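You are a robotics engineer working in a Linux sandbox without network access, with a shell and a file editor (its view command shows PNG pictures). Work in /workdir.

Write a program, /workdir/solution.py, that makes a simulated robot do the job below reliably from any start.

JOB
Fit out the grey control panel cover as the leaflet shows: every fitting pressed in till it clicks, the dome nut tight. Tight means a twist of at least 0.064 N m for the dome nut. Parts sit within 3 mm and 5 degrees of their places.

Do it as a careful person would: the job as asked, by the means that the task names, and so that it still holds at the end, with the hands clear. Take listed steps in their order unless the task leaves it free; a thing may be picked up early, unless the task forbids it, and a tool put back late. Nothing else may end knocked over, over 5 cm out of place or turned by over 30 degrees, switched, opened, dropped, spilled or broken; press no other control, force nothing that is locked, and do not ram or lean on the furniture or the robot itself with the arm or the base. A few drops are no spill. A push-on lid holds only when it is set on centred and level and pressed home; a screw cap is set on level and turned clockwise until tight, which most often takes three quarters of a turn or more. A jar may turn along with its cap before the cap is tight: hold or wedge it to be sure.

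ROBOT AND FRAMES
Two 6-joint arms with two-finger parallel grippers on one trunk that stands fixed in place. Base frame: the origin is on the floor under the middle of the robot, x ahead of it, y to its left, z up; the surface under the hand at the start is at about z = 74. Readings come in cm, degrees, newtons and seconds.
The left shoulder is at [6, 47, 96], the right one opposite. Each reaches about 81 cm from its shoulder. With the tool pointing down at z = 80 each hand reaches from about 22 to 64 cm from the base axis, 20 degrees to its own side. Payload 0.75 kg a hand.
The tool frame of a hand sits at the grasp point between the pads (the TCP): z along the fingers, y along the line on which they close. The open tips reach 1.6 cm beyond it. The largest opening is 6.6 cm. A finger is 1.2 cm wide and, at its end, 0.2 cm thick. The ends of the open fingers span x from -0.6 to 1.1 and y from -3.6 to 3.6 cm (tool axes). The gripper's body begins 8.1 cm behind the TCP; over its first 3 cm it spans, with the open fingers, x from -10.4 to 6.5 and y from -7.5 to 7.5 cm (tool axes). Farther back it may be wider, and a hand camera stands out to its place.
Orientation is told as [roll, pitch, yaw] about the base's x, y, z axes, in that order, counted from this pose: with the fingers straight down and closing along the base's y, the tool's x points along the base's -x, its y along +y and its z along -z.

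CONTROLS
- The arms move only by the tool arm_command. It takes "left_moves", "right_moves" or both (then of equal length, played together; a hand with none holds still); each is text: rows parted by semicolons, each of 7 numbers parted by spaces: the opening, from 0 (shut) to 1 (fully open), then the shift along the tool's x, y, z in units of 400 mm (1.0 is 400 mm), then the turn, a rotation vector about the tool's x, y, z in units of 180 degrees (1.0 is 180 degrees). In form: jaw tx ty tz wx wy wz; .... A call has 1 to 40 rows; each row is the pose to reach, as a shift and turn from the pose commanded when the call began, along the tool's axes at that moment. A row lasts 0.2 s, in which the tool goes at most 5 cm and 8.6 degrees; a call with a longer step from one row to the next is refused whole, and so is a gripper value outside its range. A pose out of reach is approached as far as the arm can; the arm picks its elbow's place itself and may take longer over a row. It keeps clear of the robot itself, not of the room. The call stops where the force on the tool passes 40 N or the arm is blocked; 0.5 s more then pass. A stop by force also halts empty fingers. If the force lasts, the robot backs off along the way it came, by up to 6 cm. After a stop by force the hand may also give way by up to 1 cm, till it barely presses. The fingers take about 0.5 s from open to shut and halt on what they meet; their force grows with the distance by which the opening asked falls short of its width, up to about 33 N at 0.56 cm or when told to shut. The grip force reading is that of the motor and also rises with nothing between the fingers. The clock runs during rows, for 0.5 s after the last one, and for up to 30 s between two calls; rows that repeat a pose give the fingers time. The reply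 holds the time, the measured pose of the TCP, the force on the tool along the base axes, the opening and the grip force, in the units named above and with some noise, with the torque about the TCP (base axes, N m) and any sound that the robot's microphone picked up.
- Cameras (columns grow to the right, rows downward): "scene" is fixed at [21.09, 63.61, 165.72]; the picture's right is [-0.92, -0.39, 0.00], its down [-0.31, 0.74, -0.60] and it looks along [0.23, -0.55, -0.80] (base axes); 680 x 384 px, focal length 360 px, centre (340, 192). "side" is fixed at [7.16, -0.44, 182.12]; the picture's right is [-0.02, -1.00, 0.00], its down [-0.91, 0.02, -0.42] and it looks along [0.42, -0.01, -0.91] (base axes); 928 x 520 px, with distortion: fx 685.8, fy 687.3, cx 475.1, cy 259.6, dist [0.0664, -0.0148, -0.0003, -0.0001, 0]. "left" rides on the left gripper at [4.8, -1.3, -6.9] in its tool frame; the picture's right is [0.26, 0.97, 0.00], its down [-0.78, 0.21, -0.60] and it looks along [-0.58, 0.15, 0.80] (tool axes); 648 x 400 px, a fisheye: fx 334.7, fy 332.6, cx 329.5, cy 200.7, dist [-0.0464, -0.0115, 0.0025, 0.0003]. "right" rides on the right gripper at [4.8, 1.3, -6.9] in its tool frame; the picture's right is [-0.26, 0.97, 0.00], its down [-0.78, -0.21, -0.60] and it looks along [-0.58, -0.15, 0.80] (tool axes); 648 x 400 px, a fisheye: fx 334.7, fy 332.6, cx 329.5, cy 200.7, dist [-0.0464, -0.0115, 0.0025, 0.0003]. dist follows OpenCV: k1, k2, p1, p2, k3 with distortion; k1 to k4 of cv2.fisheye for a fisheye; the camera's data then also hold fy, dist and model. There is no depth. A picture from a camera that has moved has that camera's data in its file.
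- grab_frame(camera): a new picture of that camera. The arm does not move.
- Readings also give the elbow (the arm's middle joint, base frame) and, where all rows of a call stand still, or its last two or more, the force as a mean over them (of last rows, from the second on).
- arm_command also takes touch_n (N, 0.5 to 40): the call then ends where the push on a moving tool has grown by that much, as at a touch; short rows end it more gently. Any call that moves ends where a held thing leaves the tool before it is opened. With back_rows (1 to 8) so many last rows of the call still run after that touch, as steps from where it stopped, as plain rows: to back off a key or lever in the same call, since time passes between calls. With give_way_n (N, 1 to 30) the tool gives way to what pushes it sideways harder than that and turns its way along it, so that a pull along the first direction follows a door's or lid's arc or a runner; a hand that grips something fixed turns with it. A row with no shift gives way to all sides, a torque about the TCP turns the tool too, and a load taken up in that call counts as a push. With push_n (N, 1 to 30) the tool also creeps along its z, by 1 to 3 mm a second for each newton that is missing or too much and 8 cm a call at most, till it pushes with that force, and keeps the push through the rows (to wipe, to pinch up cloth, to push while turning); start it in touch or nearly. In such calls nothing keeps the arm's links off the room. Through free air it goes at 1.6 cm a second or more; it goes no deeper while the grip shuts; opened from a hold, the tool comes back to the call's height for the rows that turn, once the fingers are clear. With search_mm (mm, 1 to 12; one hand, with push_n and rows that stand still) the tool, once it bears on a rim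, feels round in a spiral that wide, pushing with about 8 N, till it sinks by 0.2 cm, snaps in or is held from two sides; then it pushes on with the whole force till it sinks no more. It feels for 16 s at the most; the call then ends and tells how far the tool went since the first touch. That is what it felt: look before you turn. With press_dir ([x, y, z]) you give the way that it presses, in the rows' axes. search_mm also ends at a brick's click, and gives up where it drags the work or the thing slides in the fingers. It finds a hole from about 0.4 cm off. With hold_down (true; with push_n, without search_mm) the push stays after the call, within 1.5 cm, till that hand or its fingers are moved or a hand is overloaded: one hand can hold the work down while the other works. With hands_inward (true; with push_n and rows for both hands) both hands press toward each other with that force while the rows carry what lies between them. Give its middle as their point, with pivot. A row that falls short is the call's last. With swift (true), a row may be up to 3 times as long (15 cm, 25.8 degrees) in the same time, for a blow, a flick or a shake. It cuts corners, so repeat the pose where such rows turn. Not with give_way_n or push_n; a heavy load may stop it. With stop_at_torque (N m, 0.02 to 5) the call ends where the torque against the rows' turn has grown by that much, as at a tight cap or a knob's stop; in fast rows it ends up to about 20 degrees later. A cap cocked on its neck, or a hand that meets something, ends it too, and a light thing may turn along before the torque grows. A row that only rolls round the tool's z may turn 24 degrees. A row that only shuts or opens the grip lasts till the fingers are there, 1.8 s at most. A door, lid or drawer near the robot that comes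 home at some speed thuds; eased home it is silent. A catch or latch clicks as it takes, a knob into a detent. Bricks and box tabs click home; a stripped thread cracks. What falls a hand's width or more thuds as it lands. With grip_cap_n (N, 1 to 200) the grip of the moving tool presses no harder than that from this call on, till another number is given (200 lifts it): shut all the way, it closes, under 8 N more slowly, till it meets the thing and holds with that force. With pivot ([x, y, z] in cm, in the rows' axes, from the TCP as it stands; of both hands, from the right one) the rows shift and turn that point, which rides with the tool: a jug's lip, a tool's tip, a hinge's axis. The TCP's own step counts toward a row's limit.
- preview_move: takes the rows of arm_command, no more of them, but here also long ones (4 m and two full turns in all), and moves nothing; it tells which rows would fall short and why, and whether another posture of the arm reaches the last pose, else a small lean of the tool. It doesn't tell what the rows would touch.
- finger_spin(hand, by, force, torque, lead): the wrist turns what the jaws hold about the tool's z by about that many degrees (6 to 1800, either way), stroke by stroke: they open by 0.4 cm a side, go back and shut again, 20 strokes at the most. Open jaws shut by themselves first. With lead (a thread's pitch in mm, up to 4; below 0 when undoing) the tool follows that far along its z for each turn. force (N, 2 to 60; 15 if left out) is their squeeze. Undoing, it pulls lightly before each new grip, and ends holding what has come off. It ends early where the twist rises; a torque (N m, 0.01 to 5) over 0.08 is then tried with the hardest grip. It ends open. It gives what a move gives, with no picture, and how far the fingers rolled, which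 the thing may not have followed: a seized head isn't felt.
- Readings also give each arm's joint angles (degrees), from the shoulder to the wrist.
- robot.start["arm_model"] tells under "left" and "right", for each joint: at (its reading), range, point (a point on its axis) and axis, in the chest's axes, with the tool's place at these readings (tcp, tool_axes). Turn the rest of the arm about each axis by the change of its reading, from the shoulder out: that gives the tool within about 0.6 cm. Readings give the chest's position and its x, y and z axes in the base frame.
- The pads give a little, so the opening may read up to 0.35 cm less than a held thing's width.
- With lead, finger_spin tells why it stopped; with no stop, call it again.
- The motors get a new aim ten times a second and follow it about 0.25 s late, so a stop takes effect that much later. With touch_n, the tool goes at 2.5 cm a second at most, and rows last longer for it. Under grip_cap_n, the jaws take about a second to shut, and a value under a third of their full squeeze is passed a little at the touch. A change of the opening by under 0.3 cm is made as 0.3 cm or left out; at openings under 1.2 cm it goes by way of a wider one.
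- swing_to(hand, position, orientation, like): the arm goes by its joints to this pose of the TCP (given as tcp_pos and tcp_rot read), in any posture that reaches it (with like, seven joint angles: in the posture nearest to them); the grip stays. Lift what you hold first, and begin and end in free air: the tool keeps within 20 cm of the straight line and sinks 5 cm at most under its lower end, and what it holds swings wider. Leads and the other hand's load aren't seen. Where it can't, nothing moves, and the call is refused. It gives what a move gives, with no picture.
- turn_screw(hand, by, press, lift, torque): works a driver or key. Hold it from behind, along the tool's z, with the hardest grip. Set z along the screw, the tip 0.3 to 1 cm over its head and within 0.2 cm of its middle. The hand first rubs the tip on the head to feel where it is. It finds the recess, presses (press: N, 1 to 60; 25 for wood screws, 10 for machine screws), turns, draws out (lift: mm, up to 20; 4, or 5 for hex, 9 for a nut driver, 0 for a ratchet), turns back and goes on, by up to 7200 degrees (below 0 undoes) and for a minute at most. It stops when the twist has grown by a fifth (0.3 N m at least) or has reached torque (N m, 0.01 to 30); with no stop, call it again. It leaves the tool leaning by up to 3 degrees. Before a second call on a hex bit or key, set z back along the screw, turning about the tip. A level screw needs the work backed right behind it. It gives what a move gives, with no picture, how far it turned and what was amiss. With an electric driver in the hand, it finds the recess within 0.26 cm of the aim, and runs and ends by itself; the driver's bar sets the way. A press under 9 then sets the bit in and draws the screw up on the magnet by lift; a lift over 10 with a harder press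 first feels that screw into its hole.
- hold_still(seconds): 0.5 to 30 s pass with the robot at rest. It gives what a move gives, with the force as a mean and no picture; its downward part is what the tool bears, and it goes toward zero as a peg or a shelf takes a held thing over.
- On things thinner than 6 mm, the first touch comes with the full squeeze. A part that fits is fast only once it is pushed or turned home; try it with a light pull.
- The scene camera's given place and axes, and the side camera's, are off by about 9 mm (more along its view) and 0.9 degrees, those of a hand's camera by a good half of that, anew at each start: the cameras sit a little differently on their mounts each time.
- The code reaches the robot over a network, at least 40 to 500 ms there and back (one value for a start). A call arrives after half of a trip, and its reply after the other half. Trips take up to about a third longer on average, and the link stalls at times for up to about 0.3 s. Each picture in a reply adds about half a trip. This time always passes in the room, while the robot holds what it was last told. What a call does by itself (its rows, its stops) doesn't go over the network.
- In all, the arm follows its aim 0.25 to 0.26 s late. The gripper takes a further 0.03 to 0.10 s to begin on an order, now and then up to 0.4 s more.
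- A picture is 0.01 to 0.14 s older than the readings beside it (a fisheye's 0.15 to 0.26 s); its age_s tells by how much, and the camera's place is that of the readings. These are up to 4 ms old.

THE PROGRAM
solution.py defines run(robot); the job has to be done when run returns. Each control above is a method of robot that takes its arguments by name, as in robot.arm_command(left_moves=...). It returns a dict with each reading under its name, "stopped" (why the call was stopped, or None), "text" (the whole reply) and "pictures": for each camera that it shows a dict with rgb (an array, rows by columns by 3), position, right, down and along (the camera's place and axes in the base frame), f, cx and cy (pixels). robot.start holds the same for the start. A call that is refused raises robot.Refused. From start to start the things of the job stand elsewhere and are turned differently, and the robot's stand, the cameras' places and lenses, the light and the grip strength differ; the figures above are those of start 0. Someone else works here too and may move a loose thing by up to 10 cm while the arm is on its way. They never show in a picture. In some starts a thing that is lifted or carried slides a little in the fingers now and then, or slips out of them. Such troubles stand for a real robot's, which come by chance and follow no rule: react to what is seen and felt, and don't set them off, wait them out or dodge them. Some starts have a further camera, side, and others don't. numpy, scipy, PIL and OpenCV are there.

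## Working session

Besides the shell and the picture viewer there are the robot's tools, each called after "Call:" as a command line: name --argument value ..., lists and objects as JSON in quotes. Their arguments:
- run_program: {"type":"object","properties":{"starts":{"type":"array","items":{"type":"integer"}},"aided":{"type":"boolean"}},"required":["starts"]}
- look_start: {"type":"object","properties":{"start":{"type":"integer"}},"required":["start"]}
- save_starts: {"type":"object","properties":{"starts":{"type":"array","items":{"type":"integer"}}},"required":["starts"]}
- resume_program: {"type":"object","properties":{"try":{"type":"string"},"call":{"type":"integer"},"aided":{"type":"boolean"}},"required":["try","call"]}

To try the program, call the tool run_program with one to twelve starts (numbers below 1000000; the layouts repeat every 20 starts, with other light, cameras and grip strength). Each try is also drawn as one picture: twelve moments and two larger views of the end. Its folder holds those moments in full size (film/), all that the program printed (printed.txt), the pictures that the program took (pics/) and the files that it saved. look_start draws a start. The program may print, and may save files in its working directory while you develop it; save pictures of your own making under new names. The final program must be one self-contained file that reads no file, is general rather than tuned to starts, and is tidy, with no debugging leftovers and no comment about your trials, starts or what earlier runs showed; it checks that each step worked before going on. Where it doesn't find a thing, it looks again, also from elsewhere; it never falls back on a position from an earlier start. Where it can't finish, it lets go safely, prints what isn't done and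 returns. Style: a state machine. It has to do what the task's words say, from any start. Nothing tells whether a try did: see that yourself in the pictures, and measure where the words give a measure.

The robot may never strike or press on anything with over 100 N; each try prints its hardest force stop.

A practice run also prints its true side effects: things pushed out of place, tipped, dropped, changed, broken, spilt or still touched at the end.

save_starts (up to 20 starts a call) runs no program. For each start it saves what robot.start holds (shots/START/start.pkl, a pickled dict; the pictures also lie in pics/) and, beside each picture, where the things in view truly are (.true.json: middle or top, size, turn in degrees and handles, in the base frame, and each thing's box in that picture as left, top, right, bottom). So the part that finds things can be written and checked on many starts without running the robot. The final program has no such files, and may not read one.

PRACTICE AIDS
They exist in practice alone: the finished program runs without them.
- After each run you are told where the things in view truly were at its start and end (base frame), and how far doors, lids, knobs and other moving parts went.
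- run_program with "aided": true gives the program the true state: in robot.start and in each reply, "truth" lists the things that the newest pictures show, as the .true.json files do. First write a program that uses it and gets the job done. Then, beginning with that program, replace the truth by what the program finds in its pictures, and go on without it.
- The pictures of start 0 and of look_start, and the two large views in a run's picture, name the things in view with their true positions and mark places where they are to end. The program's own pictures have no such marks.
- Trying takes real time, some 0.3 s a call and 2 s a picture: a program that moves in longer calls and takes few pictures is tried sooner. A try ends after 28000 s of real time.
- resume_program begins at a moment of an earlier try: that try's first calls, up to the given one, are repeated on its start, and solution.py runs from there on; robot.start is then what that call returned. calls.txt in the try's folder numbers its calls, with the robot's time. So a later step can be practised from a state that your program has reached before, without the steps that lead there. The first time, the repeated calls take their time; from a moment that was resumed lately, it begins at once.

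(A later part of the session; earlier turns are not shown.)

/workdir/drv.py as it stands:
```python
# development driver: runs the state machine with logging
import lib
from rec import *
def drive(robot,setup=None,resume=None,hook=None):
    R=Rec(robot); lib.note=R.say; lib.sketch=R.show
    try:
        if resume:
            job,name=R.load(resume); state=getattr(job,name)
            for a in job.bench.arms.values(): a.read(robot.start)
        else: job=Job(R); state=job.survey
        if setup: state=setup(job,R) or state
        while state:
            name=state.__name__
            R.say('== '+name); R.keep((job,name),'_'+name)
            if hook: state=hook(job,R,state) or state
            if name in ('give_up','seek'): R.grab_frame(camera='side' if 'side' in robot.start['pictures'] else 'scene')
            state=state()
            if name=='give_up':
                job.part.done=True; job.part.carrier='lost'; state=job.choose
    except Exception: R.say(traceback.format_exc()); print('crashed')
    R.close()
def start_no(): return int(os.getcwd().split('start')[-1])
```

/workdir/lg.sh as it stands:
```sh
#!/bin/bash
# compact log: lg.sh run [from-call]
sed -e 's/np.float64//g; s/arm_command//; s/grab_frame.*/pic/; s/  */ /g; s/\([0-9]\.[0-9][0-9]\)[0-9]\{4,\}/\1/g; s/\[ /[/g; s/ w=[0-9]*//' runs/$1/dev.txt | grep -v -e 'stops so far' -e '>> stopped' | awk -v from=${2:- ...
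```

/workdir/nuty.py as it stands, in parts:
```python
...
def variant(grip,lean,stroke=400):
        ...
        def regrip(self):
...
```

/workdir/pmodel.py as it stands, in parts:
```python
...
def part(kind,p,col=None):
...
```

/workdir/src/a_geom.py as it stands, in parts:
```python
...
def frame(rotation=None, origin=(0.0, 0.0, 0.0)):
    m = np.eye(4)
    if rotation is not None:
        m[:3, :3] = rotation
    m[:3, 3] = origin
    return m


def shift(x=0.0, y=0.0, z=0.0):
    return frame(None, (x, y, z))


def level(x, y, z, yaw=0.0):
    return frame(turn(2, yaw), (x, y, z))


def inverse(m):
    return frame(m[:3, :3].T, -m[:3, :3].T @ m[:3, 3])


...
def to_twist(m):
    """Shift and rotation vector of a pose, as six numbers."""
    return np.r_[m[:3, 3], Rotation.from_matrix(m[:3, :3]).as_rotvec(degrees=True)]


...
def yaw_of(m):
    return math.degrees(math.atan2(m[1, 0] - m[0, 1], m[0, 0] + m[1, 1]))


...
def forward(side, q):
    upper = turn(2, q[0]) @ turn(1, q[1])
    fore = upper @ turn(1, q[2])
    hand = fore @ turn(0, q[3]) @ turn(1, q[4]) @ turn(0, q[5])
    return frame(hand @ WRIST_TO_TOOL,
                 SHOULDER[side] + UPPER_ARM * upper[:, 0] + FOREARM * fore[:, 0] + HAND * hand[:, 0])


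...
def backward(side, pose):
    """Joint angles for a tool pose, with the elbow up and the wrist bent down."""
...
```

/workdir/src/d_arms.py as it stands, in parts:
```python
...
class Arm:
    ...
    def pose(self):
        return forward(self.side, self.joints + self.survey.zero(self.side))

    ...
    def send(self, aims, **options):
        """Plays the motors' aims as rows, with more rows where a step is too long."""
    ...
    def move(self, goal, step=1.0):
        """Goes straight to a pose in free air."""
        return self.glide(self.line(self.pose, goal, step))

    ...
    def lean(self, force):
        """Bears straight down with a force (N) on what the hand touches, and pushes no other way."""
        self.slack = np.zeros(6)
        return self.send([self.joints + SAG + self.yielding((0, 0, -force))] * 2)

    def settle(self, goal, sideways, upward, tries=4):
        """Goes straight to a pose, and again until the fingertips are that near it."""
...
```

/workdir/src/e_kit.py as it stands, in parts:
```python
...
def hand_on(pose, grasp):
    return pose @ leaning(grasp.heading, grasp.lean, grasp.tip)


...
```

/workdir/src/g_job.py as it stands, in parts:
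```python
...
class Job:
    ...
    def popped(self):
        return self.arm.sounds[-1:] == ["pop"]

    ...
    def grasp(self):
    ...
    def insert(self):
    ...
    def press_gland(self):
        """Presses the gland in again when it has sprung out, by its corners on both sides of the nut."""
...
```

```bash
cd /workdir && W=170 ./lg.sh 038_start212 | grep -v '^#.* l rows 2 ' | head -120
```

```text
 == regrip
#415 t=849.4 l rows 4 p[48.05, 13.43, 83.23] F[-0.4, -0.2, -8.3] w3.86 g0
#416 t=851.8 l rows 8 p[48.21, 13.23, 83.74] F[12.3, -10.0, -3.5] w3.86 g0
#417 t=853.6 l rows 5 p[48.15, 13.17, 82.69] F[2.3, -2.5, 4.1] w3.86 g0
 regrip [0.05 -0.07 0.08] [-0.14 0.1 -0.46] 2.48 []
 == screw
#422 t=867.4 {'stop_at_torque': 0.13} l rows 29 p[48.06, 13.37, 82.04] F[-8.7, 6.9, -0.1] w2.48 g7
 turned 289 [-0.03 0.12 1.46] Fz -0 T 0.00 lag 0.2 2.48 [] False
 == screw
 == regrip
#425 t=871.5 l rows 4 p[48.05, 13.39, 82.97] F[0.4, -1.0, -6.8] w3.76 g0
#426 t=875.5 l rows 16 p[48.36, 13.14, 83.69] F[10.4, -9.4, -2.8] w3.76 g0
#427 t=877.3 l rows 5 p[48.13, 13.41, 82.6] F[3.8, -3.1, 3.9] w3.76 g0
 regrip [0.04 0.17 -0.01] [-0.15 -0.02 -0.17] 2.48 []
 == screw
#432 t=893.0 {'stop_at_torque': 0.13} l rows 32 p[47.92, 13.48, 82.29] F[2.4, -0.7, 2.2] w2.48 g7
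 >> heard: pop
 turned 604 [-0.18 0.23 1.71] Fz 2 T 0.03 lag 0.4 2.48 ['pop'] False
 == screw
 == press_gland
#434 t=897.0 l rows 10 p[47.93, 13.5, 82.28] F[6.5, -4.5, 5.1] w2.48 g7
 >> heard: snap
#437 t=901.2 l rows 4 p[47.91, 13.54, 81.84] F[2.2, -2.3, 4.3] w2.77 g0
 on gland 1.09 [2.2 -2.3 4.3] 2.77
 RESULT gland again True 533
 == regrip
#441 t=906.5 l rows 4 p[47.86, 13.57, 83.3] F[-0.5, -0.2, -6.6] w3.76 g0
#442 t=909.7 l rows 12 p[47.88, 13.54, 83.56] F[-1.6, 1.5, -6.0] w3.76 g0
#443 t=911.5 l rows 5 p[48.13, 13.29, 82.66] F[2.4, -2.6, 3.2] w3.76 g0
 regrip [0.03 0.05 0.05] [-0.1 -0.05 -0.13] 2.48 ['pop', 'snap']
 == screw
#448 t=926.8 {'stop_at_torque': 0.13} l rows 30 p[48.07, 13.39, 82.39] F[-3.1, 3.0, 1.1] w2.48 g7
 turned 828 [-0.03 0.15 1.8 ] Fz 1 T 0.00 lag 0.4 2.48 ['pop', 'snap'] False
 == screw
 == regrip
#451 t=930.6 l rows 3 p[48.0, 13.47, 83.38] F[-0.2, 1.1, -7.5] w3.76 g0
#452 t=934.6 l rows 16 p[48.12, 13.36, 83.78] F[-2.4, 2.0, -6.0] w3.76 g0
#453 t=936.3 l rows 5 p[48.01, 13.22, 82.63] F[2.7, -1.2, 4.4] w3.76 g0
 regrip [-0.09 -0.02 0.02] [-0.02 0.02 -0.13] 2.48 ['pop', 'snap']
 == screw
#458 t=948.4 {'stop_at_torque': 0.13} l rows 20 p[48.04, 13.54, 82.4] F[4.0, -2.3, 4.9] w2.48 g7
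 turned 1020 [-0.06 0.29 1.82] Fz 5 T 0.01 lag 0.5 2.48 ['pop', 'snap'] False
 == screw
#460 t=960.5 {'stop_at_torque': 0.1} l rows 39 p[48.07, 13.61, 82.33] F[4.2, -2.9, 3.1] w2.48 g7
 turned 1057 [-0.03 0.35 1.75] Fz 3 T 0.04 lag 0.5 2.48 ['pop', 'snap'] False
 == screw
#462 t=976.7 {'stop_at_torque': 0.1} l rows 39 p[48.14, 13.59, 82.27] F[5.7, -3.8, 1.8] w2.48 g7
 turned 1094 [0.04 0.33 1.7 ] Fz 2 T 0.14 lag 1.4 2.48 ['pop', 'snap'] False
 == screw
#464 t=983.0 {'stop_at_torque': 0.1} l rows 39 p[48.22, 13.61, 82.24] F[10.2, -7.3, 3.1] w2.51 g8 STOP stopped in row 13 (left hand): the torque grew by the amount asked;
 turned 1104 [0.12 0.35 1.67] Fz 3 T 0.01 lag 0.0 2.51 ['pop', 'snap'] True
 == tighten
#466 t=985.5 l rows 3 p[48.16, 13.61, 81.99] F[-3.9, 3.21, 7.67] w2.51 g8
 twist 0.12 lag 0.80 moved -0.01 2.51
#467 t=987.0 l rows 3 p[48.15, 13.61, 81.97] F[-3.3, 2.98, 7.8] w2.51 g8
 twist 0.09 lag 0.93 moved 0.67 2.51
#468 t=988.4 l rows 3 p[48.15, 13.6, 81.96] F[8.93, -7.48, 8.09] w2.51 g8
 twist 0.22 lag 1.03 moved 1.37 2.51
#469 t=989.8 l rows 3 p[48.14, 13.57, 81.94] F[9.02, -6.86, 8.39] w2.51 g9
 twist 0.18 lag 0.85 moved 1.54 2.51
#470 t=991.1 l rows 3 p[48.14, 13.57, 81.94] F[3.5, -2.6, 7.32] w2.51 g8
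 twist 0.15 lag 1.35 moved 1.85 2.51
#471 t=992.5 l rows 3 p[48.15, 13.58, 81.93] F[6.73, -5.52, 7.94] w2.51 g8
 twist 0.28 lag 1.51 moved 2.48 2.51
#472 t=993.9 l rows 3 p[48.15, 13.57, 81.93] F[6.55, -5.25, 8.3] w2.51 g8
 twist 0.25 lag 1.32 moved 2.68 2.51
#475 t=998.2 l rows 4 p[47.98, 13.78, 84.36] F[0.8, -0.1, -7.4] w3.93 g0
 RESULT nut True 1107 ['pop', 'snap']
 == choose
 END choose ['pop', 'snap']
 Traceback (most recent call last):
 File "/workdir/drv.py", line 15, in drive
 if hook: state=hook(job,R,state) or state
 ~~~~^^^^^^^^^^^^^
 File "/workdir/nuty.py", line 5, in until_done
 R.say('END',state.__name__,job.arm.sounds); raise StopIteration
 ^^^^^^^^^^^^^^^^^^^
StopIteration
```

```bash
cd /workdir && grep -h EXP runs/01[0-5]_start*/dev.txt | sed 's/np.float64//g; s/  */ /g' | cut -c1-170 | head -90
```

```text
(no output)
```

```bash
cd /workdir && grep -l EXP runs/*/dev.txt | tr '\n' ' '; grep -h EXP runs/*/dev.txt | sed 's/np.float64//g; s/  */ /g' | cut -c1-150 | head -150
```

```text
runs/018_start3/dev.txt runs/019_start3/dev.txt runs/020_start3/dev.txt runs/021_start3/dev.txt runs/022_start3/dev.txt runs/023_start3/dev.txt runs/024_start3/dev.txt runs/025_start3/dev.txt  EXP up 2 [ -0.11 -0.06 0.46 0.64 0.64 120.91] [-10.09 7.81 -2.54] [] ([48.2, 14.0, 79.6], -90.0, 0) 2.41
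 EXP up 4 [ -0.09 -0.06 0.49 0.63 0.64 120.81] [-6.3 4.94 -4.47] [] ([48.2, 14.0, 79.7], -90.0, 0) 2.41
 EXP up 6 [ -0.08 -0.07 0.53 0.63 0.64 120.81] [-7.4 5.75 -4.61] [] ([48.2, 14.0, 79.7], -90.0, 0) 2.41
 EXP up 8 [ -0.06 -0.13 0.63 0.53 0.58 120.71] [ 5.67 -4.66 -2.94] ['pop'] ([48.2, 13.9, 79.8], -90.0, 0) 2.41
 EXP rest [ -0.06 -0.13 0.65 0.47 0.69 120.71] [ 5.21 -3.98 0.99] ['pop'] ([48.2, 13.9, 79.8], -90.0, 0) 2.41
 EXP down 4 [ -0.08 -0.12 0.58 0.47 0.69 120.71] [ 2.36 -2.58 1.92] ['pop'] ([48.2, 13.9, 79.8], -90.0, 0) 2.41
 EXP down 8 [ -0.09 -0.08 0.51 0.47 0.69 120.71] [ 4.72 -3.37 6.64] ['pop'] ([48.2, 13.9, 79.7], -90.0, 0) 2.41
 EXP down 12 [ -0.09 -0.08 0.5 0.36 0.63 120.71] [-6.67 5.1 9.36] ['pop'] ([48.2, 13.9, 79.7], -90.0, 0) 2.41
 EXP down 16 [ -0.09 -0.07 0.48 0.36 0.63 120.71] [ 1.14 -0.97 14.52] ['pop'] ([48.2, 13.9, 79.7], -90.0, 0) 2.41
 EXP down 20 [ -0.12 -0.04 0.35 0.37 0.64 121.12] [ 2.26 -1.53 16.93] ['pop'] ([48.1, 14.0, 79.5], -90.0, 0) 2.41
 EXP down 25 [ -0.12 -0.03 0.35 0.42 0.8 121.02] [ 5.64 -4.44 21.66] ['pop'] ([48.1, 14.0, 79.5], -90.0, 0) 2.41
 EXP down 30 [ -0.12 -0.03 0.34 0.42 0.8 121.02] [ 3.98 -2.89 26.44] ['pop'] ([48.1, 14.0, 79.5], -90.0, 0) 2.41
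 EXP rest [ -0.07 -0.11 0.57 0.52 0.86 121.01] [-9.43 7.38 0.41] ['pop'] ([48.2, 13.9, 79.8], -90.0, 0) 2.41
 EXP x 2 [ -0.05 -0.12 0.58 0.43 -0.01 120.6 ] [-4.83 -0.08 0.1 ] ['pop'] ([48.2, 13.9, 79.8], -90.0, 0) 2.41
 EXP x 4 [ 0.12 -0.1 0.61 -0.18 -1. 119.71] [-10.66 1. 0.74] ['pop'] ([48.2, 14.0, 79.8], -90.0, 3) 2.41
 EXP x 6 [ 0.31 -0.1 0.62 -0.72 -1.8 119.51] [-3.65 -7.54 0.99] ['pop'] ([48.3, 14.0, 79.9], -90.0, 7) 2.41
 EXP x 8 [ 0.38 -0.11 0.55 -1.32 -2.76 119.12] [-6.55 -9.23 3.9 ] ['pop'] ([48.3, 14.0, 79.9], -90.0, 8) 2.41
 EXP x 10 [ 0.43 -0.13 0.59 -1.56 -3.66 118.42] [-22.97 0.24 1.46] ['pop'] ([48.3, 14.0, 79.9], -90.0, 8) 2.41
 EXP x 13 [ 6.15 5.88 1.25 -5.54 -9.57 122.94] [-12.14 0.4 -0.66] ['pop'] ([48.2, 14.1, 79.7], -91.0, 0) 0.0
 EXP rest [ 1.11 0.77 0.65 -1.41 -0.42 121.72] [11.78 -5.44 3.37] ['pop'] ([48.0, 13.9, 79.7], -89.0, 5) 0.0
 EXP down 4 [ 1.06 0.86 0.58 -1.09 0.02 122.32] [15.31 -6.86 7.3 ] ['pop'] ([48.0, 13.9, 79.7], -89.0, 5) 0.0
 EXP rest [ 0.96 0.96 0.6 -0.6 -0.13 122.32] [0.12 3.91 2.44] ['pop'] ([48.0, 13.9, 79.7], -90.0, 6) 0.0
 EXP y 2 [ 1.05 1.39 0.58 -0.25 -1.32 122.01] [ 3.89 -2.5 1.47] ['pop'] ([48.0, 13.9, 79.7], -90.0, 4) 0.0
 EXP rest [ 0.85 1.17 0.65 0.06 -0.34 122.21] [-0.51 4.02 2.05] ['pop'] ([48.0, 13.9, 79.7], -90.0, 6) 0.0
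 EXP down 4 [ 0.84 1.14 0.65 0.05 -0.07 122.21] [0.5 3.66 5.05] ['pop'] ([48.0, 13.9, 79.7], -90.0, 6) 0.0
 EXP rest [ 0.85 1.12 0.67 -0.01 0.04 122.21] [-3.31 6.83 1.28] ['pop'] ([48.0, 13.9, 79.7], -90.0, 6) 0.0
 EXP +6 [-0.08 -0.13 0.5 ] -7.55 [] ([48.2, 13.9, 79.7], -90.0, 0) 2.59
 EXP +8 [-0.05 -0.15 0.7 ] -6.36 [] ([48.2, 13.9, 79.9], -90.0, 1) 2.59
 EXP +10 [ 0.04 -0.14 0.84] -8.6 [] ([48.3, 13.9, 80.0], -90.0, 1) 2.59
 EXP +13 [ 0.04 -0.15 0.91] -9.23 [] ([48.3, 13.9, 80.1], -90.0, 1) 2.59
 EXP -10 [-0.06 -0.09 0.38] 6.98 [] ([48.2, 13.9, 79.6], -90.0, 0) 2.59
 EXP -20 [-0.04 -0.09 0.37] 19.58 [] ([48.2, 13.9, 79.6], -90.0, 0) 2.59
 EXP -26 [-0.04 -0.08 0.36] 24.48 [] ([48.2, 13.9, 79.6], -90.0, 0) 2.59
 EXP ease [-0.06 -0.1 0.36] 3.01 [] ([48.2, 13.9, 79.6], -90.0, 0) 2.59
 EXP open [-0.05 -0.1 0.33] 1.08 [] ([48.2, 13.9, 79.6], -90.0, 0) 3.79
 EXP wait [-0.09 -0.08 0.29] 0.57 [] ([48.2, 13.9, 79.6], -90.0, 0) 3.79
 EXP shut [-0.09 -0.09 0.28] 1.67 [] ([48.2, 13.9, 79.6], -90.0, 0) 2.59
 EXP +4 [-0.07 -0.14 0.65] -2.37 ['pop'] ([48.2, 13.9, 79.8], -90.0, 0) 2.41
 EXP +6 [-0.07 -0.14 0.68] -3.25 ['pop'] ([48.2, 13.9, 79.8], -90.0, 1) 2.41
 EXP +8 [-0.06 -0.13 0.77] -5.1 ['pop'] ([48.2, 13.9, 79.9], -90.0, 1) 2.41
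 EXP +10 [-0.06 -0.14 0.81] -7.05 ['pop'] ([48.2, 13.9, 80.0], -90.0, 1) 2.41
 EXP -10 [-0.12 -0.02 0.85] 4.1 ['pop'] ([48.1, 13.9, 79.7], -91.0, 3) 2.47
 EXP -20 [-0.12 -0.01 0.75] 14.78 ['pop'] ([48.1, 14.0, 79.6], -90.0, 3) 2.47
 EXP -26 [-0.14 0.01 0.57] 19.21 ['pop'] ([48.0, 14.0, 79.5], -90.0, 0) 2.44
 EXP ease [-0.15 -0.01 0.58] 0.57 ['pop'] ([48.0, 14.0, 79.6], -90.0, 0) 2.44
 EXP open [-0.11 0.06 0.58] -1.98 ['pop'] ([48.0, 14.0, 79.5], -90.0, 0) 3.84
 EXP wait [-0.08 0.07 0.62] -2.03 ['pop'] ([48.0, 14.0, 79.5], -90.0, 0) 3.84
 EXP shut [-0.1 0.03 0.64] -0.32 ['pop'] ([48.0, 14.0, 79.6], -90.0, 1) 2.44
 EXP lift [ 0.06 -0.01 1.35] -6.9 ['pop'] ([48.1, 14.0, 80.3], -90.0, 1) 2.44
 EXP lower [0. 0.04 0.78] -0.2 ['pop'] ([48.1, 14.0, 79.7], -90.0, 1) 2.44
 EXP -10 [-0. 0.05 0.77] 7.59 ['pop'] ([48.1, 14.0, 79.7], -90.0, 1) 2.42
 EXP -20 [0.01 0.07 0.68] 17.04 ['pop'] ([48.1, 14.0, 79.6], -90.0, 1) 2.42
 EXP -26 [-0.04 0.05 0.59] 20.28 ['pop'] ([48.0, 14.0, 79.5], -90.0, 0) 2.42
 EXP lift [ 0.02 -0.02 2.46] -7.2 ['pop'] ([48.1, 14.0, 81.4], -90.0, 0) 2.42
 EXP lower [-0.01 -0.02 0.71] 5.2 ['pop'] ([48.1, 14.0, 79.7], -90.0, 0) 2.42
 EXP -10 [ 0.01 -0.01 0.67] 15.84 ['pop'] ([48.1, 14.0, 79.7], -90.0, 0) 2.42
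 EXP -20 [-0.01 0.01 0.48] 22.86 ['pop'] ([48.1, 14.0, 79.5], -90.0, 0) 2.42
 EXP -26 [-0.05 0.02 0.26] 25.58 ['pop'] ([48.1, 14.0, 79.5], -90.0, 0) 2.41
 EXP land 0 [ 0.08 -0.03 0.48] Fz 17 T 0.06 lag 0.0 [] (79.6, -90.0, 0) w 2.59 g 28.0 
 EXP stroke 240 [-0.08 -0.1 0.4 ] Fz 13 T 0.04 lag 0.3 [] (79.6, -90.0, 0) w 2.59 g 27.7 
 EXP ease 240 [-0.18 -0.03 0.41] Fz 0 T -0.01 lag -0.2 [] (79.6, -90.0, 0) w 2.59 g 27.5 
 EXP back 240 [0.1 0.05 0.39] Fz 1 T -0.01 lag -0.3 [] (79.6, -90.0, 0) w 3.79 g 0.0 
 EXP span 240 [-0.03 -0.03 0.38] Fz 0 T 0.00 lag -0.2 [] (79.6, -90.0, 0) w 2.53 g 1.0 
 EXP stroke 539 [-0.15 -0.04 0.45] Fz 0 T 0.03 lag 0.3 ['pop'] (79.8, -92.0, 1) w 2.54 g 1.1 
 EXP back 539 [0.07 0.05 0.43] Fz 0 T 0.02 lag -0.1 ['pop'] (79.7, -91.0, 0) w 3.84 g 0.1 
 EXP span 539 [ 0.05 -0. 0.42] Fz 1 T 0.00 lag -0.1 ['pop'] (79.7, -91.0, 1) w 2.64 g 7.2 
 EXP stroke 839 [-0.11 -0.02 0.38] Fz 1 T 0.07 lag 0.2 ['pop'] (79.8, -90.0, 3) w 2.63 g 5.5 
 EXP back 839 [0.05 0.15 0.37] Fz 0 T -0.06 lag -0.3 ['pop'] (79.7, -89.0, 0) w 3.82 g 0.2 
 EXP span 839 [-0.01 0.07 0.36] Fz 1 T 0.03 lag -0.3 ['pop'] (79.7, -90.0, 1) w 2.62 g 3.2 
 EXP stroke 898 [ 0.02 -0.08 0.37] Fz 1 T -0.01 lag 0.0 ['pop'] (79.7, -90.0, 2) w 2.42 g 25.5 STOP
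 EXP stroke 957 [ 0.01 -0.09 0.32] Fz 4 T 0.05 lag 0.8 ['pop'] (79.7, -90.0, 2) w 2.42 g 25.3 
 EXP stroke 1017 [ 0.04 -0.17 0.31] Fz 3 T -0.01 lag 0.3 ['pop'] (79.7, -90.0, 2) w 2.42 g 25.2 
 EXP stroke 1077 [-0.06 -0.11 0.29] Fz -2 T 0.06 lag 0.8 ['pop'] (79.7, -91.0, 2) w 2.42 g 25.4 
 EXP stroke 1136 [0.3 0.18 0.39] Fz -2 T 0.28 lag 1.7 ['pop'] (79.8, -91.0, 5) w 2.18 g 18.9 
 EXP back 1136 [-0.13 -0.08 0.39] Fz 1 T -0.05 lag -0.2 ['pop'] (79.7, -90.0, 0) w 3.84 g 0.1 
 EXP span 1136 [-0.12 -0.09 0.37] Fz 1 T 0.03 lag -0.2 ['pop'] (79.7, -90.0, 0) w 2.48 g 9.3 
 EXP stroke 1320 [-2.44 -0.06 0.7 ] Fz 3 T 0.02 lag 0.0 ['pop'] (79.8, -91.0, 9) w 2.42 g 0.1 STOP
 EXP grip 0 [ 0.55 -0.04 -0.7 ] Fz -2 T 0.01 lag -0.1 [] (79.6, -90.0, 0) w 2.5 g 28.2 
 EXP twist 1 F [-5.62 4.08 -0.04] T [-0.18, -0.25, 0.07] lag [ 0.01 0.07 -0.16 -0.06 0.17 0.63] (79.6, -90.0, 0) []
 EXP twist 2 F [-6.4 5.35 -0.51] T [-0.22, -0.32, 0.13] lag [-0.02 0.03 -0.08 -0.01 0.05 1.18] (79.6, -90.0, 0) []
 EXP twist 3 F [ 2.87 -2.15 -0.19] T [0.31, 0.19, 0.29] lag [-0.06 0.02 -0.08 -0.01 0.05 1.75] (79.6, -90.0, 0) []
 EXP twist 4 F [-11.69 8.18 0.05] T [-0.17, -0.4, 0.31] lag [-0.07 0.01 -0.01 -0.05 -0.15 2.14] (79.6, -90.0, 0) []
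 EXP twist 5 F [ 2.45 -2.5 -0.22] T [0.3, 0.16, 0.41] lag [-0.08 -0. 0.01 -0.06 -0.14 2.44] (79.6, -90.0, 0) []
 EXP twist 6 F [ 2.59 -3.22 -0.16] T [0.31, 0.15, 0.44] lag [-0.11 0.03 -0.09 0.02 -0.02 2.98] (79.6, -90.0, 0) []
 EXP regrip 0 [ 0.53 -0.01 -0.8 ] Fz -1 T 0.01 lag -0.1 [] (79.6, -90.0, 0) w 2.5 g 27.8 
 EXP tiltx 1 F [ 0.38 -0.66 0.26] T [-0.38, 0.07, 0.04] lag [-0.06 0.23 -0.45 0.19 0.49 -0.13] (79.6, -90.0, 0) []
 EXP tiltx 2 F [-7.56 5.75 -0.15] T [-0.54, -0.32, 0.03] lag [-0.07 0.51 -0.76 0.31 0.38 -0.09] (79.7, -90.0, 0) []
 EXP tiltx 3 F [-13.49 10.49 -0.02] T [-0.54, -0.2, -0.02] lag [-0.12 0.65 -0.89 0.47 0.5 -0.09] (79.7, -90.0, 0) []
 EXP tiltx 4 F [-14.82 11.36 -0.07] T [-0.6, -0.16, 0.0] lag [-0.21 0.81 -1.15 0.71 0.78 -0.27] (79.8, -90.0, 1) []
 EXP tiltx 5 F [-15.21 12.06 -1.13] T [-0.67, -0.17, -0.02] lag [-0.12 0.66 -0.61 0.3 0.27 -0.16] (79.9, -90.0, 1) []
 EXP tiltx 6 F [-14.63 11.86 -1.6 ] T [-0.66, -0.24, 0.01] lag [-0.18 0.67 -0.54 0.43 0.18 -0.38] (79.9, -90.0, 1) []
 EXP regrip 0 [ 0.43 0.01 -0.95] Fz -1 T 0.01 lag 0.2 [] (79.6, -90.0, 0) w 2.5 g 27.9 
 EXP tilty 1 F [-4.56 3.44 0.22] T [-0.12, -0.18, -0.01] lag [ 0.11 0.29 -0.54 -0.26 0.56 0.2 ] (79.6, -90.0, 0) []
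 EXP tilty 2 F [-11.83 8.6 -0.1 ] T [-0.09, -0.41, 0.02] lag [ 0.18 0.41 -0.52 -0.21 0.33 0.44] (79.7, -90.0, 1) []
 EXP tilty 3 F [-13.47 10.03 -2.21] T [-0.15, -0.42, 0.0] lag [ 0.08 0.5 -0.42 -0.17 0.05 0.33] (79.8, -90.0, 1) []
 EXP tilty 4 F [-12.9 9.74 -2.45] T [-0.16, -0.42, -0.01] lag [ 0.19 0.77 -0.92 -0.43 0.6 0.52] (79.8, -90.0, 1) []
 EXP tilty 5 F [-15.27 11.35 -0.87] T [-0.18, -0.57, -0.02] lag [ 0.11 0.57 -0.45 -0.4 0.24 0.31] (79.9, -90.0, 1) []
 EXP tilty 6 F [-14.59 10.78 -1.56] T [-0.12, -0.59, 0.0] lag [ 0.09 0.77 -0.68 -0.39 0.39 0.28] (79.9, -90.0, 1) []
 EXP regrip 0 [ 0.55 -0.11 -0.64] Fz -2 T -0.03 lag 0.2 [] (79.6, -90.0, 0) w 2.5 g 27.7 
 EXP pull 1 F [ 7.85 -5.75 0.06] T [0.18, 0.21, -0.01] lag [-0.01 -0.13 -0.1 0. 0.23 0.09] (79.6, -90.0, 0) []
 EXP pull 2 F [ 6.91 -5.82 -0.11] T [0.09, 0.14, -0.02] lag [-0. -0.24 -0.2 0. 0.43 0.1 ] (79.6, -90.0, 0) []
 EXP pull 3 F [ 6.41 -4.85 0.09] T [0.02, -0.05, 0.03] lag [ 0. -0.34 -0.3 0. 0.64 0.11] (79.6, -90.0, 0) []
 EXP pull 4 F [ 5.35 -4.47 -0.77] T [-0.16, -0.29, 0.02] lag [ 0.01 -0.41 -0.46 0. 0.86 0.11] (79.6, -90.0, 0) []
 EXP pull 5 F [ 7.25 -5.17 -1.03] T [-0.21, -0.32, 0.0] lag [-0.02 -0.52 -0.52 0.06 0.96 0.06] (79.6, -90.0, 0) []
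 EXP pull 6 F [-1.38 1.04 -2.17] T [-0.27, -0.35, 0.0] lag [-0.02 -0.64 -0.6 -0.02 0.73 0.08] (79.6, -90.0, 0) []
 EXP regrip 0 [ 0.46 -0.02 -0.87] Fz 5 T 0.02 lag 0.2 [] (79.6, -90.0, 0) w 2.5 g 28.6 
 EXP land 0 [ 0.08 -0.03 0.49] Fz 16 T 0.07 lag 0.0 [] (79.6, -90.0, 0) w 2.59 g 28.0 
 EXP stroke 240 [-0.05 -0.1 0.4 ] Fz 12 T 0.06 lag 0.4 [] (79.6, -90.0, 0) w 2.59 g 27.7 
 EXP ease 240 [-0.07 -0.11 0.41] Fz -2 T 0.07 lag -0.2 [] (79.6, -90.0, 0) w 2.59 g 27.1 
 EXP back 240 [0.07 0.08 0.44] Fz 0 T -0.04 lag -0.1 [] (79.6, -90.0, 0) w 3.79 g 0.1 
 EXP span 240 [-0.02 -0.03 0.41] Fz 1 T -0.01 lag -0.3 [] (79.6, -90.0, 0) w 2.51 g 0.6 
 EXP stroke 259 [-0. -0.06 0.43] Fz 0 T 0.04 lag 0.2 [] (79.6, -90.0, 0) w 2.52 g 1.2 
 EXP stroke 279 [ 0.02 -0.17 0.4 ] Fz 3 T -0.02 lag 0.2 [] (79.6, -90.0, 0) w 2.54 g 1.4 
 EXP stroke 299 [-0.1 -0.44 0.4 ] Fz -2 T 0.02 lag 0.2 [] (79.6, -90.0, 0) w 2.58 g 2.4 
 EXP stroke 319 [-0.07 -0.28 0.39] Fz 1 T 0.01 lag 0.1 [] (79.6, -90.0, 0) w 2.58 g 2.6 
 EXP stroke 339 [ 0.11 -0.1 0.39] Fz 2 T 0.07 lag 0.1 [] (79.6, -90.0, 0) w 2.54 g 2.2 
 EXP stroke 359 [ 0.25 -0.11 0.42] Fz -1 T 0.06 lag 0.1 [] (79.6, -90.0, 0) w 2.51 g 0.1 
 EXP stroke 379 [ 0.25 -0.2 0.43] Fz -1 T 0.05 lag 0.2 [] (79.6, -90.0, 0) w 2.52 g 0.6 
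 EXP stroke 399 [ 0.22 -0.28 0.43] Fz -1 T 0.02 lag 0.2 [] (79.6, -90.0, 0) w 2.52 g 1.2 
 EXP stroke 419 [ 0.16 -0.35 0.43] Fz -1 T 0.04 lag 0.2 [] (79.6, -90.0, 0) w 2.53 g 1.0 
 EXP stroke 439 [ 0.08 -0.37 0.44] Fz 0 T 0.06 lag 0.4 [] (79.6, -90.0, 0) w 2.54 g 1.6 
 EXP stroke 459 [-0.02 -0.4 0.43] Fz 0 T 0.01 lag 0.1 [] (79.6, -90.0, 0) w 2.54 g 1.8 
 EXP stroke 479 [-0.13 -0.37 0.43] Fz 1 T 0.04 lag 0.0 [] (79.6, -90.0, 0) w 2.56 g 2.1 
 EXP stroke 499 [-0.14 -0.27 0.34] Fz -0 T 0.03 lag -0.1 [] (79.6, -90.0, 0) w 2.52 g 1.0 
 EXP stroke 519 [-0.15 -0.2 0.37] Fz 1 T 0.03 lag 0.2 [] (79.6, -90.0, 0) w 2.53 g 1.0 
 EXP stroke 539 [-0.14 -0.1 0.37] Fz 0 T 0.02 lag 0.3 [] (79.6, -90.0, 0) w 2.51 g 1.1 
 EXP back 539 [0.06 0.09 0.38] Fz 1 T 0.00 lag -0.2 [] (79.6, -90.0, 0) w 3.82 g 0.0 
 EXP span 539 [-0.06 -0.03 0.39] Fz 1 T 0.02 lag -0.2 [] (79.6, -90.0, 0) w 2.66 g 4.5 
 EXP stroke 559 [-0.01 -0.02 0.38] Fz 0 T 0.00 lag 0.2 [] (79.6, -90.0, 0) w 2.66 g 4.0 
 EXP stroke 578 [ 0.04 -0.03 0.4 ] Fz 0 T 0.01 lag 0.4 [] (79.6, -90.0, 0) w 2.66 g 4.2 
 EXP stroke 599 [ 0.06 -0.03 0.39] Fz -0 T 0.05 lag 0.3 [] (79.6, -90.0, 0) w 2.66 g 4.5 
 EXP stroke 619 [ 0.11 -0.04 0.28] Fz 5 T 0.08 lag 0.2 [] (79.6, -90.0, 0) w 2.68 g 4.8 
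 EXP stroke 639 [ 0.12 -0.07 0.26] Fz 2 T 0.03 lag 0.1 [] (79.6, -90.0, 0) w 2.66 g 4.2 
 EXP stroke 659 [ 0.16 -0.13 0.26] Fz 2 T 0.06 lag 0.2 [] (79.6, -90.0, 0) w 2.66 g 3.9 
 EXP stroke 679 [ 0.16 -0.17 0.25] Fz 1 T 0.06 lag 0.2 [] (79.6, -90.0, 0) w 2.66 g 4.1 
 EXP stroke 699 [ 0.13 -0.22 0.25] Fz 1 T 0.05 lag 0.3 [] (79.6, -90.0, 0) w 2.66 g 4.2 
 EXP stroke 719 [ 0.11 -0.24 0.24] Fz 0 T 0.09 lag 0.4 [] (79.6, -90.0, 0) w 2.66 g 4.5 
 EXP stroke 738 [ 0.06 -0.26 0.23] Fz -0 T 0.07 lag 0.4 [] (79.6, -90.0, 0) w 2.66 g 4.1 
 EXP stroke 759 [ 0.01 -0.26 0.22] Fz 0 T 0.06 lag 0.2 [] (79.6, -90.0, 0) w 2.66 g 4.4 
 EXP stroke 778 [-0.06 -0.23 0.24] Fz -0 T 0.04 lag 0.4 [] (79.6, -90.0, 0) w 2.66 g 3.8 
 EXP stroke 799 [-0.11 -0.19 0.22] Fz 0 T 0.05 lag 0.3 [] (79.6, -90.0, 0) w 2.66 g 4.3 
 EXP stroke 819 [-0.15 -0.12 0.22] Fz -0 T 0.02 lag 0.3 [] (79.6, -90.0, 0) w 2.66 g 4.3 
 EXP stroke 839 [-0.17 -0.04 0.21] Fz 1 T 0.07 lag 0.3 [] (79.6, -90.0, 0) w 2.66 g 4.2 
 EXP land 0 [ 0.08 -0.03 0.48] Fz 17 T 0.06 lag 0.0 [] (79.6, -90.0, 0) w 2.59 g 28.0 
 EXP stroke 239 [-0.06 -0.1 0.39] Fz 12 T 0.06 lag 0.5 [] (79.6, -90.0, 0) w 2.59 g 27.7 
 EXP ease 239 [-0.11 -0.09 0.4 ] Fz -1 T 0.07 lag -0.3 [] (79.6, -90.0, 0) w 2.59 g 27.1 
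 EXP back 239 [0.04 0.09 0.43] Fz 0 T -0.03 lag -0.3 [] (79.6, -90.0, 0) w 3.79 g 0.1 
 EXP shut 239 [-0.08 -0.04 0.41] Fz 1 T -0.03 lag 0.0 [] (79.6, -90.0, 0) w 2.41 g 28.2 
 EXP stroke 539 [-0.06 -0.09 0.3 ] Fz 16 T 0.01 lag 0.2 [] (79.6, -90.0, 0) w 2.4 g 27.9 
 EXP pull 4 539 [-0.02 -0.1 0.45] Fz -6 T 0.03 lag -0.2 [] (79.7, -90.0, 0) w 2.4 g 27.8 
```

```bash
cd /workdir && cat >> nuty.py <<'EOF'
def gl(rep):
    for t in rep.get('truth',[]):
        if 'gland' in t['name']: return t['centre'],t['yaw'],t.get('tilt')
def fine(grip,lean,per=30):
    def setup(job,R):
        variant(grip,lean)(job,R)
        job.regrip(); arm=job.arm; arm.lean(lean); q0=arm.joints[5]
        while arm.joints[5]<ROLL_RANGE-20:
            rep=arm.send([arm.aim+ROLL*a for a in np.linspace(0,per,1+per//10)[1:]])
            off=to_twist(inverse(shift(*job.seat[:3,3]))@arm.pose@frame(DOWN)@inverse(level(0,0,0,yaw_of(arm.pose@frame(DOWN)))))
            R.say('EXP %.0f'%(arm.joints[5]-q0),off,'lag',arm.aim-arm.joints-SAG,'Fz %.0f T %.2f'%(arm.force[2],arm.twist),arm.sounds,gl(rep))
        raise StopIteration
    return setup
EOF
cat > solution.py <<'EOF'
import sys; sys.path.insert(0,'/workdir')
from nuty import *
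def run(robot): drive(robot,resume='/workdir/runs/037_start200/st/469_regrip.pkl',setup=fine(200,18,20),hook=until_done)
EOF
```

```text
(no output)
```

Call:
resume_program --try "037_start200" --call 469 --aided true

```text
start 200: the program ran to its end; ended at 1110 s after 24 calls; force stops 1, the hardest at 40 N; side effects: cv nut is still touched; picture: runs/039_start200/film.png
truly, at the start (base frame, cm): stop collar middle [51.7, -39.4, 76.2], turned -89.0 degrees; display bezel middle [58.4, 46.4, 76.2], turned -90.0 degrees; vent grille middle [58.4, 35.9, 76.2], turned -90.0 degrees; vent grille middle [59.4, -27.0, 76.2], turned -89.0 degrees; lamp lens middle [52.3, -25.6, 76.4], turned -89.0 degrees; lamp lens middle [51.3, 34.5, 76.4], turned -90.0 degrees; lamp lens middle [51.4, 40.0, 76.4], turned -90.0 degrees; push key middle [46.0, 35.5, 76.2], turned -90.0 degrees; push key middle [47.1, -26.8, 76.2], turned -89.0 degrees; rubber grommet middle [51.4, 47.0, 76.2], turned -90.0 degrees; rubber grommet middle [52.5, -31.6, 76.2], turned -89.0 degrees; cable gland middle [45.7, 42.0, 76.5], turned -90.0 degrees; push rivet middle [41.0, 35.0, 76.0], turned -90.0 degrees; push rivet middle [40.9, 40.0, 76.0], turned -90.0 degrees; push rivet middle [42.0, -26.4, 76.0], turned -89.0 degrees; push rivet middle [42.2, -31.4, 76.0], turned -89.0 degrees
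truly, at the end (base frame, cm): stop collar middle [48.1, -3.9, 79.2], turned -80.0 degrees; display bezel middle [58.7, 5.1, 79.2], turned -90.0 degrees; vent grille middle [58.7, 14.6, 79.2], turned -90.0 degrees; vent grille middle [58.7, -4.4, 79.2], turned -91.0 degrees; lamp lens middle [52.7, 9.6, 79.4], turned -31.0 degrees; lamp lens middle [52.7, 5.1, 79.4], turned -120.0 degrees; lamp lens middle [52.7, 0.6, 79.4], turned -124.0 degrees; push key middle [47.1, 7.7, 79.2], turned -90.0 degrees; push key middle [47.1, 2.5, 79.3], turned -90.0 degrees; rubber grommet middle [53.4, 18.6, 79.3], turned -122.0 degrees; rubber grommet middle [53.3, -8.4, 79.3], turned -72.0 degrees; cable gland middle [48.1, 14.1, 79.5], turned -90.0 degrees; push rivet middle [61.2, 19.8, 79.1], turned -99.0 degrees; push rivet middle [45.6, 19.9, 79.1], turned -111.0 degrees; push rivet middle [61.1, -9.8, 79.1], turned -60.0 degrees; push rivet middle [45.5, -9.7, 79.1], turned -70.0 degrees
crashed
```

```bash
cd /workdir && W=230 ./lg.sh 039_start200 | grep -v '^#' | head -50
```

```text
 regrip [0.04 -0.13 0.05] [0.11 -0.13 -0.05] 2.46 []
 EXP 20 [0.01 -0.28 1.96 0.62 -1.37 0. ] lag [0.6 2.2 1.02 0.29 0.52 0.41] Fz 16 T -0.03 [] ([48.2, 14.1, 79.6], -90.0, 0)
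 EXP 39 [-0.09 -0.26 1.91 0.79 -1.13 -0. ] lag [0.65 2.14 1.03 0.3 0.28 0.71] Fz 15 T 0.04 [] ([48.2, 14.1, 79.6], -90.0, 0)
 EXP 60 [-0.2 -0.21 1.9 0.98 -1.01 -0. ] lag [0.71 2.21 0.87 0.22 0.15 0.33] Fz 16 T 0.01 [] ([48.2, 14.1, 79.6], -90.0, 0)
 EXP 79 [-0.27 -0.16 1.86 1.12 -0.83 0. ] lag [0.71 2.2 0.81 0.22 0. 0.75] Fz 18 T 0.03 [] ([48.2, 14.1, 79.6], -90.0, 0)
 >> heard: pop
 EXP 99 [-0.31 -0.06 1.82 1.3 -0.63 -0. ] lag [0.65 2.17 0.8 0.21 -0.23 0.7 ] Fz 16 T 0.04 ['pop'] ([48.2, 14.1, 79.5], -90.0, 0)
 EXP 120 [-0.3 0.03 1.8 1.3 -0.73 -0. ] lag [0.6 2.31 0.49 0.14 0.02 0.52] Fz 20 T -0.01 ['pop'] ([48.2, 14.1, 79.6], -91.0, 0)
 EXP 139 [-0.28 0.11 1.78 1.38 -0.58 0. ] lag [0.5 2.25 0.57 0.17 -0.16 0.59] Fz 17 T -0.02 ['pop'] ([48.2, 14.1, 79.6], -91.0, 0)
 EXP 160 [-0.21 0.22 1.76 1.49 -0.53 0. ] lag [0.39 2.16 0.68 0.12 -0.29 0.57] Fz 16 T -0.03 ['pop'] ([48.2, 14.1, 79.6], -91.0, 0)
 EXP 180 [-0.12 0.29 1.77 1.46 -0.64 -0. ] lag [0.28 2.2 0.62 0.07 -0.16 0.36] Fz 19 T -0.08 ['pop'] ([48.2, 14.1, 79.5], -91.0, 0)
 EXP 199 [-0.05 0.34 1.74 1.44 -0.82 0. ] lag [0.23 2.24 0.49 -0.04 0.09 0.67] Fz 15 T -0.01 ['pop'] ([48.2, 14.1, 79.5], -91.0, 0)
 EXP 220 [0.03 0.34 1.72 1.24 -0.86 0. ] lag [0.13 2.2 0.54 0.1 0.24 0.34] Fz 14 T -0.07 ['pop'] ([48.2, 14.1, 79.5], -91.0, 0)
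 EXP 240 [0.13 0.31 1.71 1.21 -1. -0. ] lag [0.11 2.08 0.75 0.03 0.28 0.29] Fz 14 T -0.04 ['pop'] ([48.2, 14.1, 79.5], -91.0, 0)
 EXP 260 [0.16 0.27 1.68 1.1 -1.08 -0. ] lag [0.11 2.05 0.74 0.08 0.45 0.49] Fz 14 T -0.06 ['pop'] ([48.1, 14.1, 79.5], -91.0, 0)
 EXP 279 [0.21 0.16 1.68 1.1 -1.21 0. ] lag [0.2 1.91 1. -0.01 0.43 0.6 ] Fz 12 T 0.00 ['pop'] ([48.1, 14.1, 79.5], -90.0, 0)
 EXP 299 [0.2 0.05 1.65 0.9 -1.23 -0. ] lag [0.24 1.87 1.03 0.15 0.58 0.64] Fz 10 T -0.02 ['pop'] ([48.1, 14.1, 79.6], -90.0, 0)
 Traceback (most recent call last):
 File "/workdir/drv.py", line 11, in drive
 if setup: state=setup(job,R) or state
 ~~~~~^^^^^^^
 File "/workdir/nuty.py", line 54, in setup
 raise StopIteration
StopIteration
```

```bash
cd /workdir && cat >> nuty.py <<'EOF'
def take(job,R,grip,centre,z=0.1):
    self=job; arm, width = self.arm, self.plan.grasp.width
    back = NUT_PERIOD * ((arm.joints[5] + ROLL_RANGE) // NUT_PERIOD)
    joints = backward(arm.side, shift(z=z) @ hand_on(self.seat, self.plan.grasp))
    joints[5] = backward(arm.side, arm.pose)[5] - back
    arm.lean(2.0)
    for _ in range(3):
        arm.grip(width + 1.3)
        arm.move(shift(z=1.0) @ arm.pose, 0.5)
        if back: arm.send([arm.aim - ROLL * back] * 2)
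        goal=forward(arm.side, joints)
        if centre: arm.settle(goal,0.06,0.15,3)
        else: arm.move(goal, 0.3)
        before = arm.pose
        if centre: arm.lean(0.0)
        arm.grip(0, grip_cap_n=5)
        R.say("regrip", (inverse(goal)@before)[:3, 3], (inverse(goal)@arm.pose)[:3, 3], arm.opening)
        if arm.opening < width + 0.07: break
        back = -NUT_PERIOD / 3
        joints[5] -= back
    arm.lean(2.0)
    if grip!=5: arm.grip(0, grip_cap_n=grip)
def cycles(variants,rounds):
    def setup(job,R):
        arm=job.arm
        def mend():
            if job.popped():
                job.part.setbacks=0; job.press_gland(); return True
        def stroke(angle,lean,step=10):
            arm.lean(lean); q=arm.joints[5]; n=len(arm.sounds); p=[arm.pose[:3,3]]
            for k in range(3):
                arm.send([arm.aim + ROLL * a for a in np.linspace(0, angle/3, 2 + int(abs(angle/3) / step))[1:]]); p.append(arm.pose[:3,3])
                if job.popped(): break
            job.turned+=arm.joints[5]-q
            return 'pop@%d'%k if 'pop' in arm.sounds[n:] else 'ok', np.round(np.array(p)-job.seat[:3,3],2).tolist(),'Fz %.0f'%arm.force[2]
        take(job,R,8,False); R.say('EXP first',stroke(ROLL_RANGE-arm.joints[5],7)); mend()
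        for r in range(rounds):
            for grip,lean,centre in variants:
                take(job,R,grip,centre); mend()
                t0=job.turned
                R.say('EXP',grip,lean,centre,'%.0f'%job.turned,*stroke(min(300,ROLL_RANGE-arm.joints[5]),lean))
                if mend(): take(job,R,8,False); continue
                if job.turned>500:
                    R.say('  back',*stroke(-min(300,arm.joints[5]+ROLL_RANGE),3,15)); mend()
                if job.turned>800:
                    R.say('too far'); raise StopIteration
        raise StopIteration
    return setup
EOF
cat > solution.py <<'EOF'
import sys; sys.path.insert(0,'/workdir')
from nuty import *
def run(robot): drive(robot,resume='/workdir/runs/037_start200/st/469_regrip.pkl',setup=cycles([(8,7,False),(8,7,True),(5,4,True),(14,12,True),(200,18,True)],3),hook=until_done)
EOF
```

```text
(no output)
```

Call:
resume_program --try "037_start200" --call 469

```text
start 200: the program ran to its end; ended at 1769 s after 381 calls; force stops 0; side effects: cv nut is still touched; picture: runs/040_start200/film.png
truly, at the start (base frame, cm): stop collar middle [51.7, -39.4, 76.2], turned -89.0 degrees; display bezel middle [58.4, 46.4, 76.2], turned -90.0 degrees; vent grille middle [58.4, 35.9, 76.2], turned -90.0 degrees; vent grille middle [59.4, -27.0, 76.2], turned -89.0 degrees; lamp lens middle [52.3, -25.6, 76.4], turned -89.0 degrees; lamp lens middle [51.3, 34.5, 76.4], turned -90.0 degrees; lamp lens middle [51.4, 40.0, 76.4], turned -90.0 degrees; push key middle [46.0, 35.5, 76.2], turned -90.0 degrees; push key middle [47.1, -26.8, 76.2], turned -89.0 degrees; rubber grommet middle [51.4, 47.0, 76.2], turned -90.0 degrees; rubber grommet middle [52.5, -31.6, 76.2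], turned -89.0 degrees; cable gland middle [45.7, 42.0, 76.5], turned -90.0 degrees; push rivet middle [41.0, 35.0, 76.0], turned -90.0 degrees; push rivet middle [40.9, 40.0, 76.0], turned -90.0 degrees; push rivet middle [42.0, -26.4, 76.0], turned -89.0 degrees; push rivet middle [42.2, -31.4, 76.0], turned -89.0 degrees
truly, at the end (base frame, cm): stop collar middle [48.2, -3.9, 79.2], turned -79.0 degrees; display bezel middle [58.8, 5.1, 79.2], turned -90.0 degrees; vent grille middle [58.8, 14.6, 79.2], turned -90.0 degrees; vent grille middle [58.7, -4.4, 79.2], turned -91.0 degrees; lamp lens middle [52.8, 9.6, 79.4], turned -31.0 degrees; lamp lens middle [52.8, 5.1, 79.4], turned -120.0 degrees; lamp lens middle [52.7, 0.6, 79.4], turned -124.0 degrees; push key middle [47.2, 7.7, 79.2], turned -90.0 degrees; push key middle [47.1, 2.5, 79.3], turned -90.0 degrees; rubber grommet middle [53.3, -8.4, 79.3], turned -72.0 degrees; cable gland middle [48.2, 14.1, 79.7], turned -90.0 degrees; push rivet middle [61.2, 19.8, 79.1], turned -99.0 degrees; push rivet middle [45.6, 19.9, 79.1], turned -110.0 degrees; push rivet middle [61.1, -9.8, 79.1], turned -60.0 degrees; push rivet middle [45.5, -9.7, 79.1], turned -70.0 degrees; display module middle [58.8, 5.1, 80.0], turned -90.0 degrees
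crashed
```

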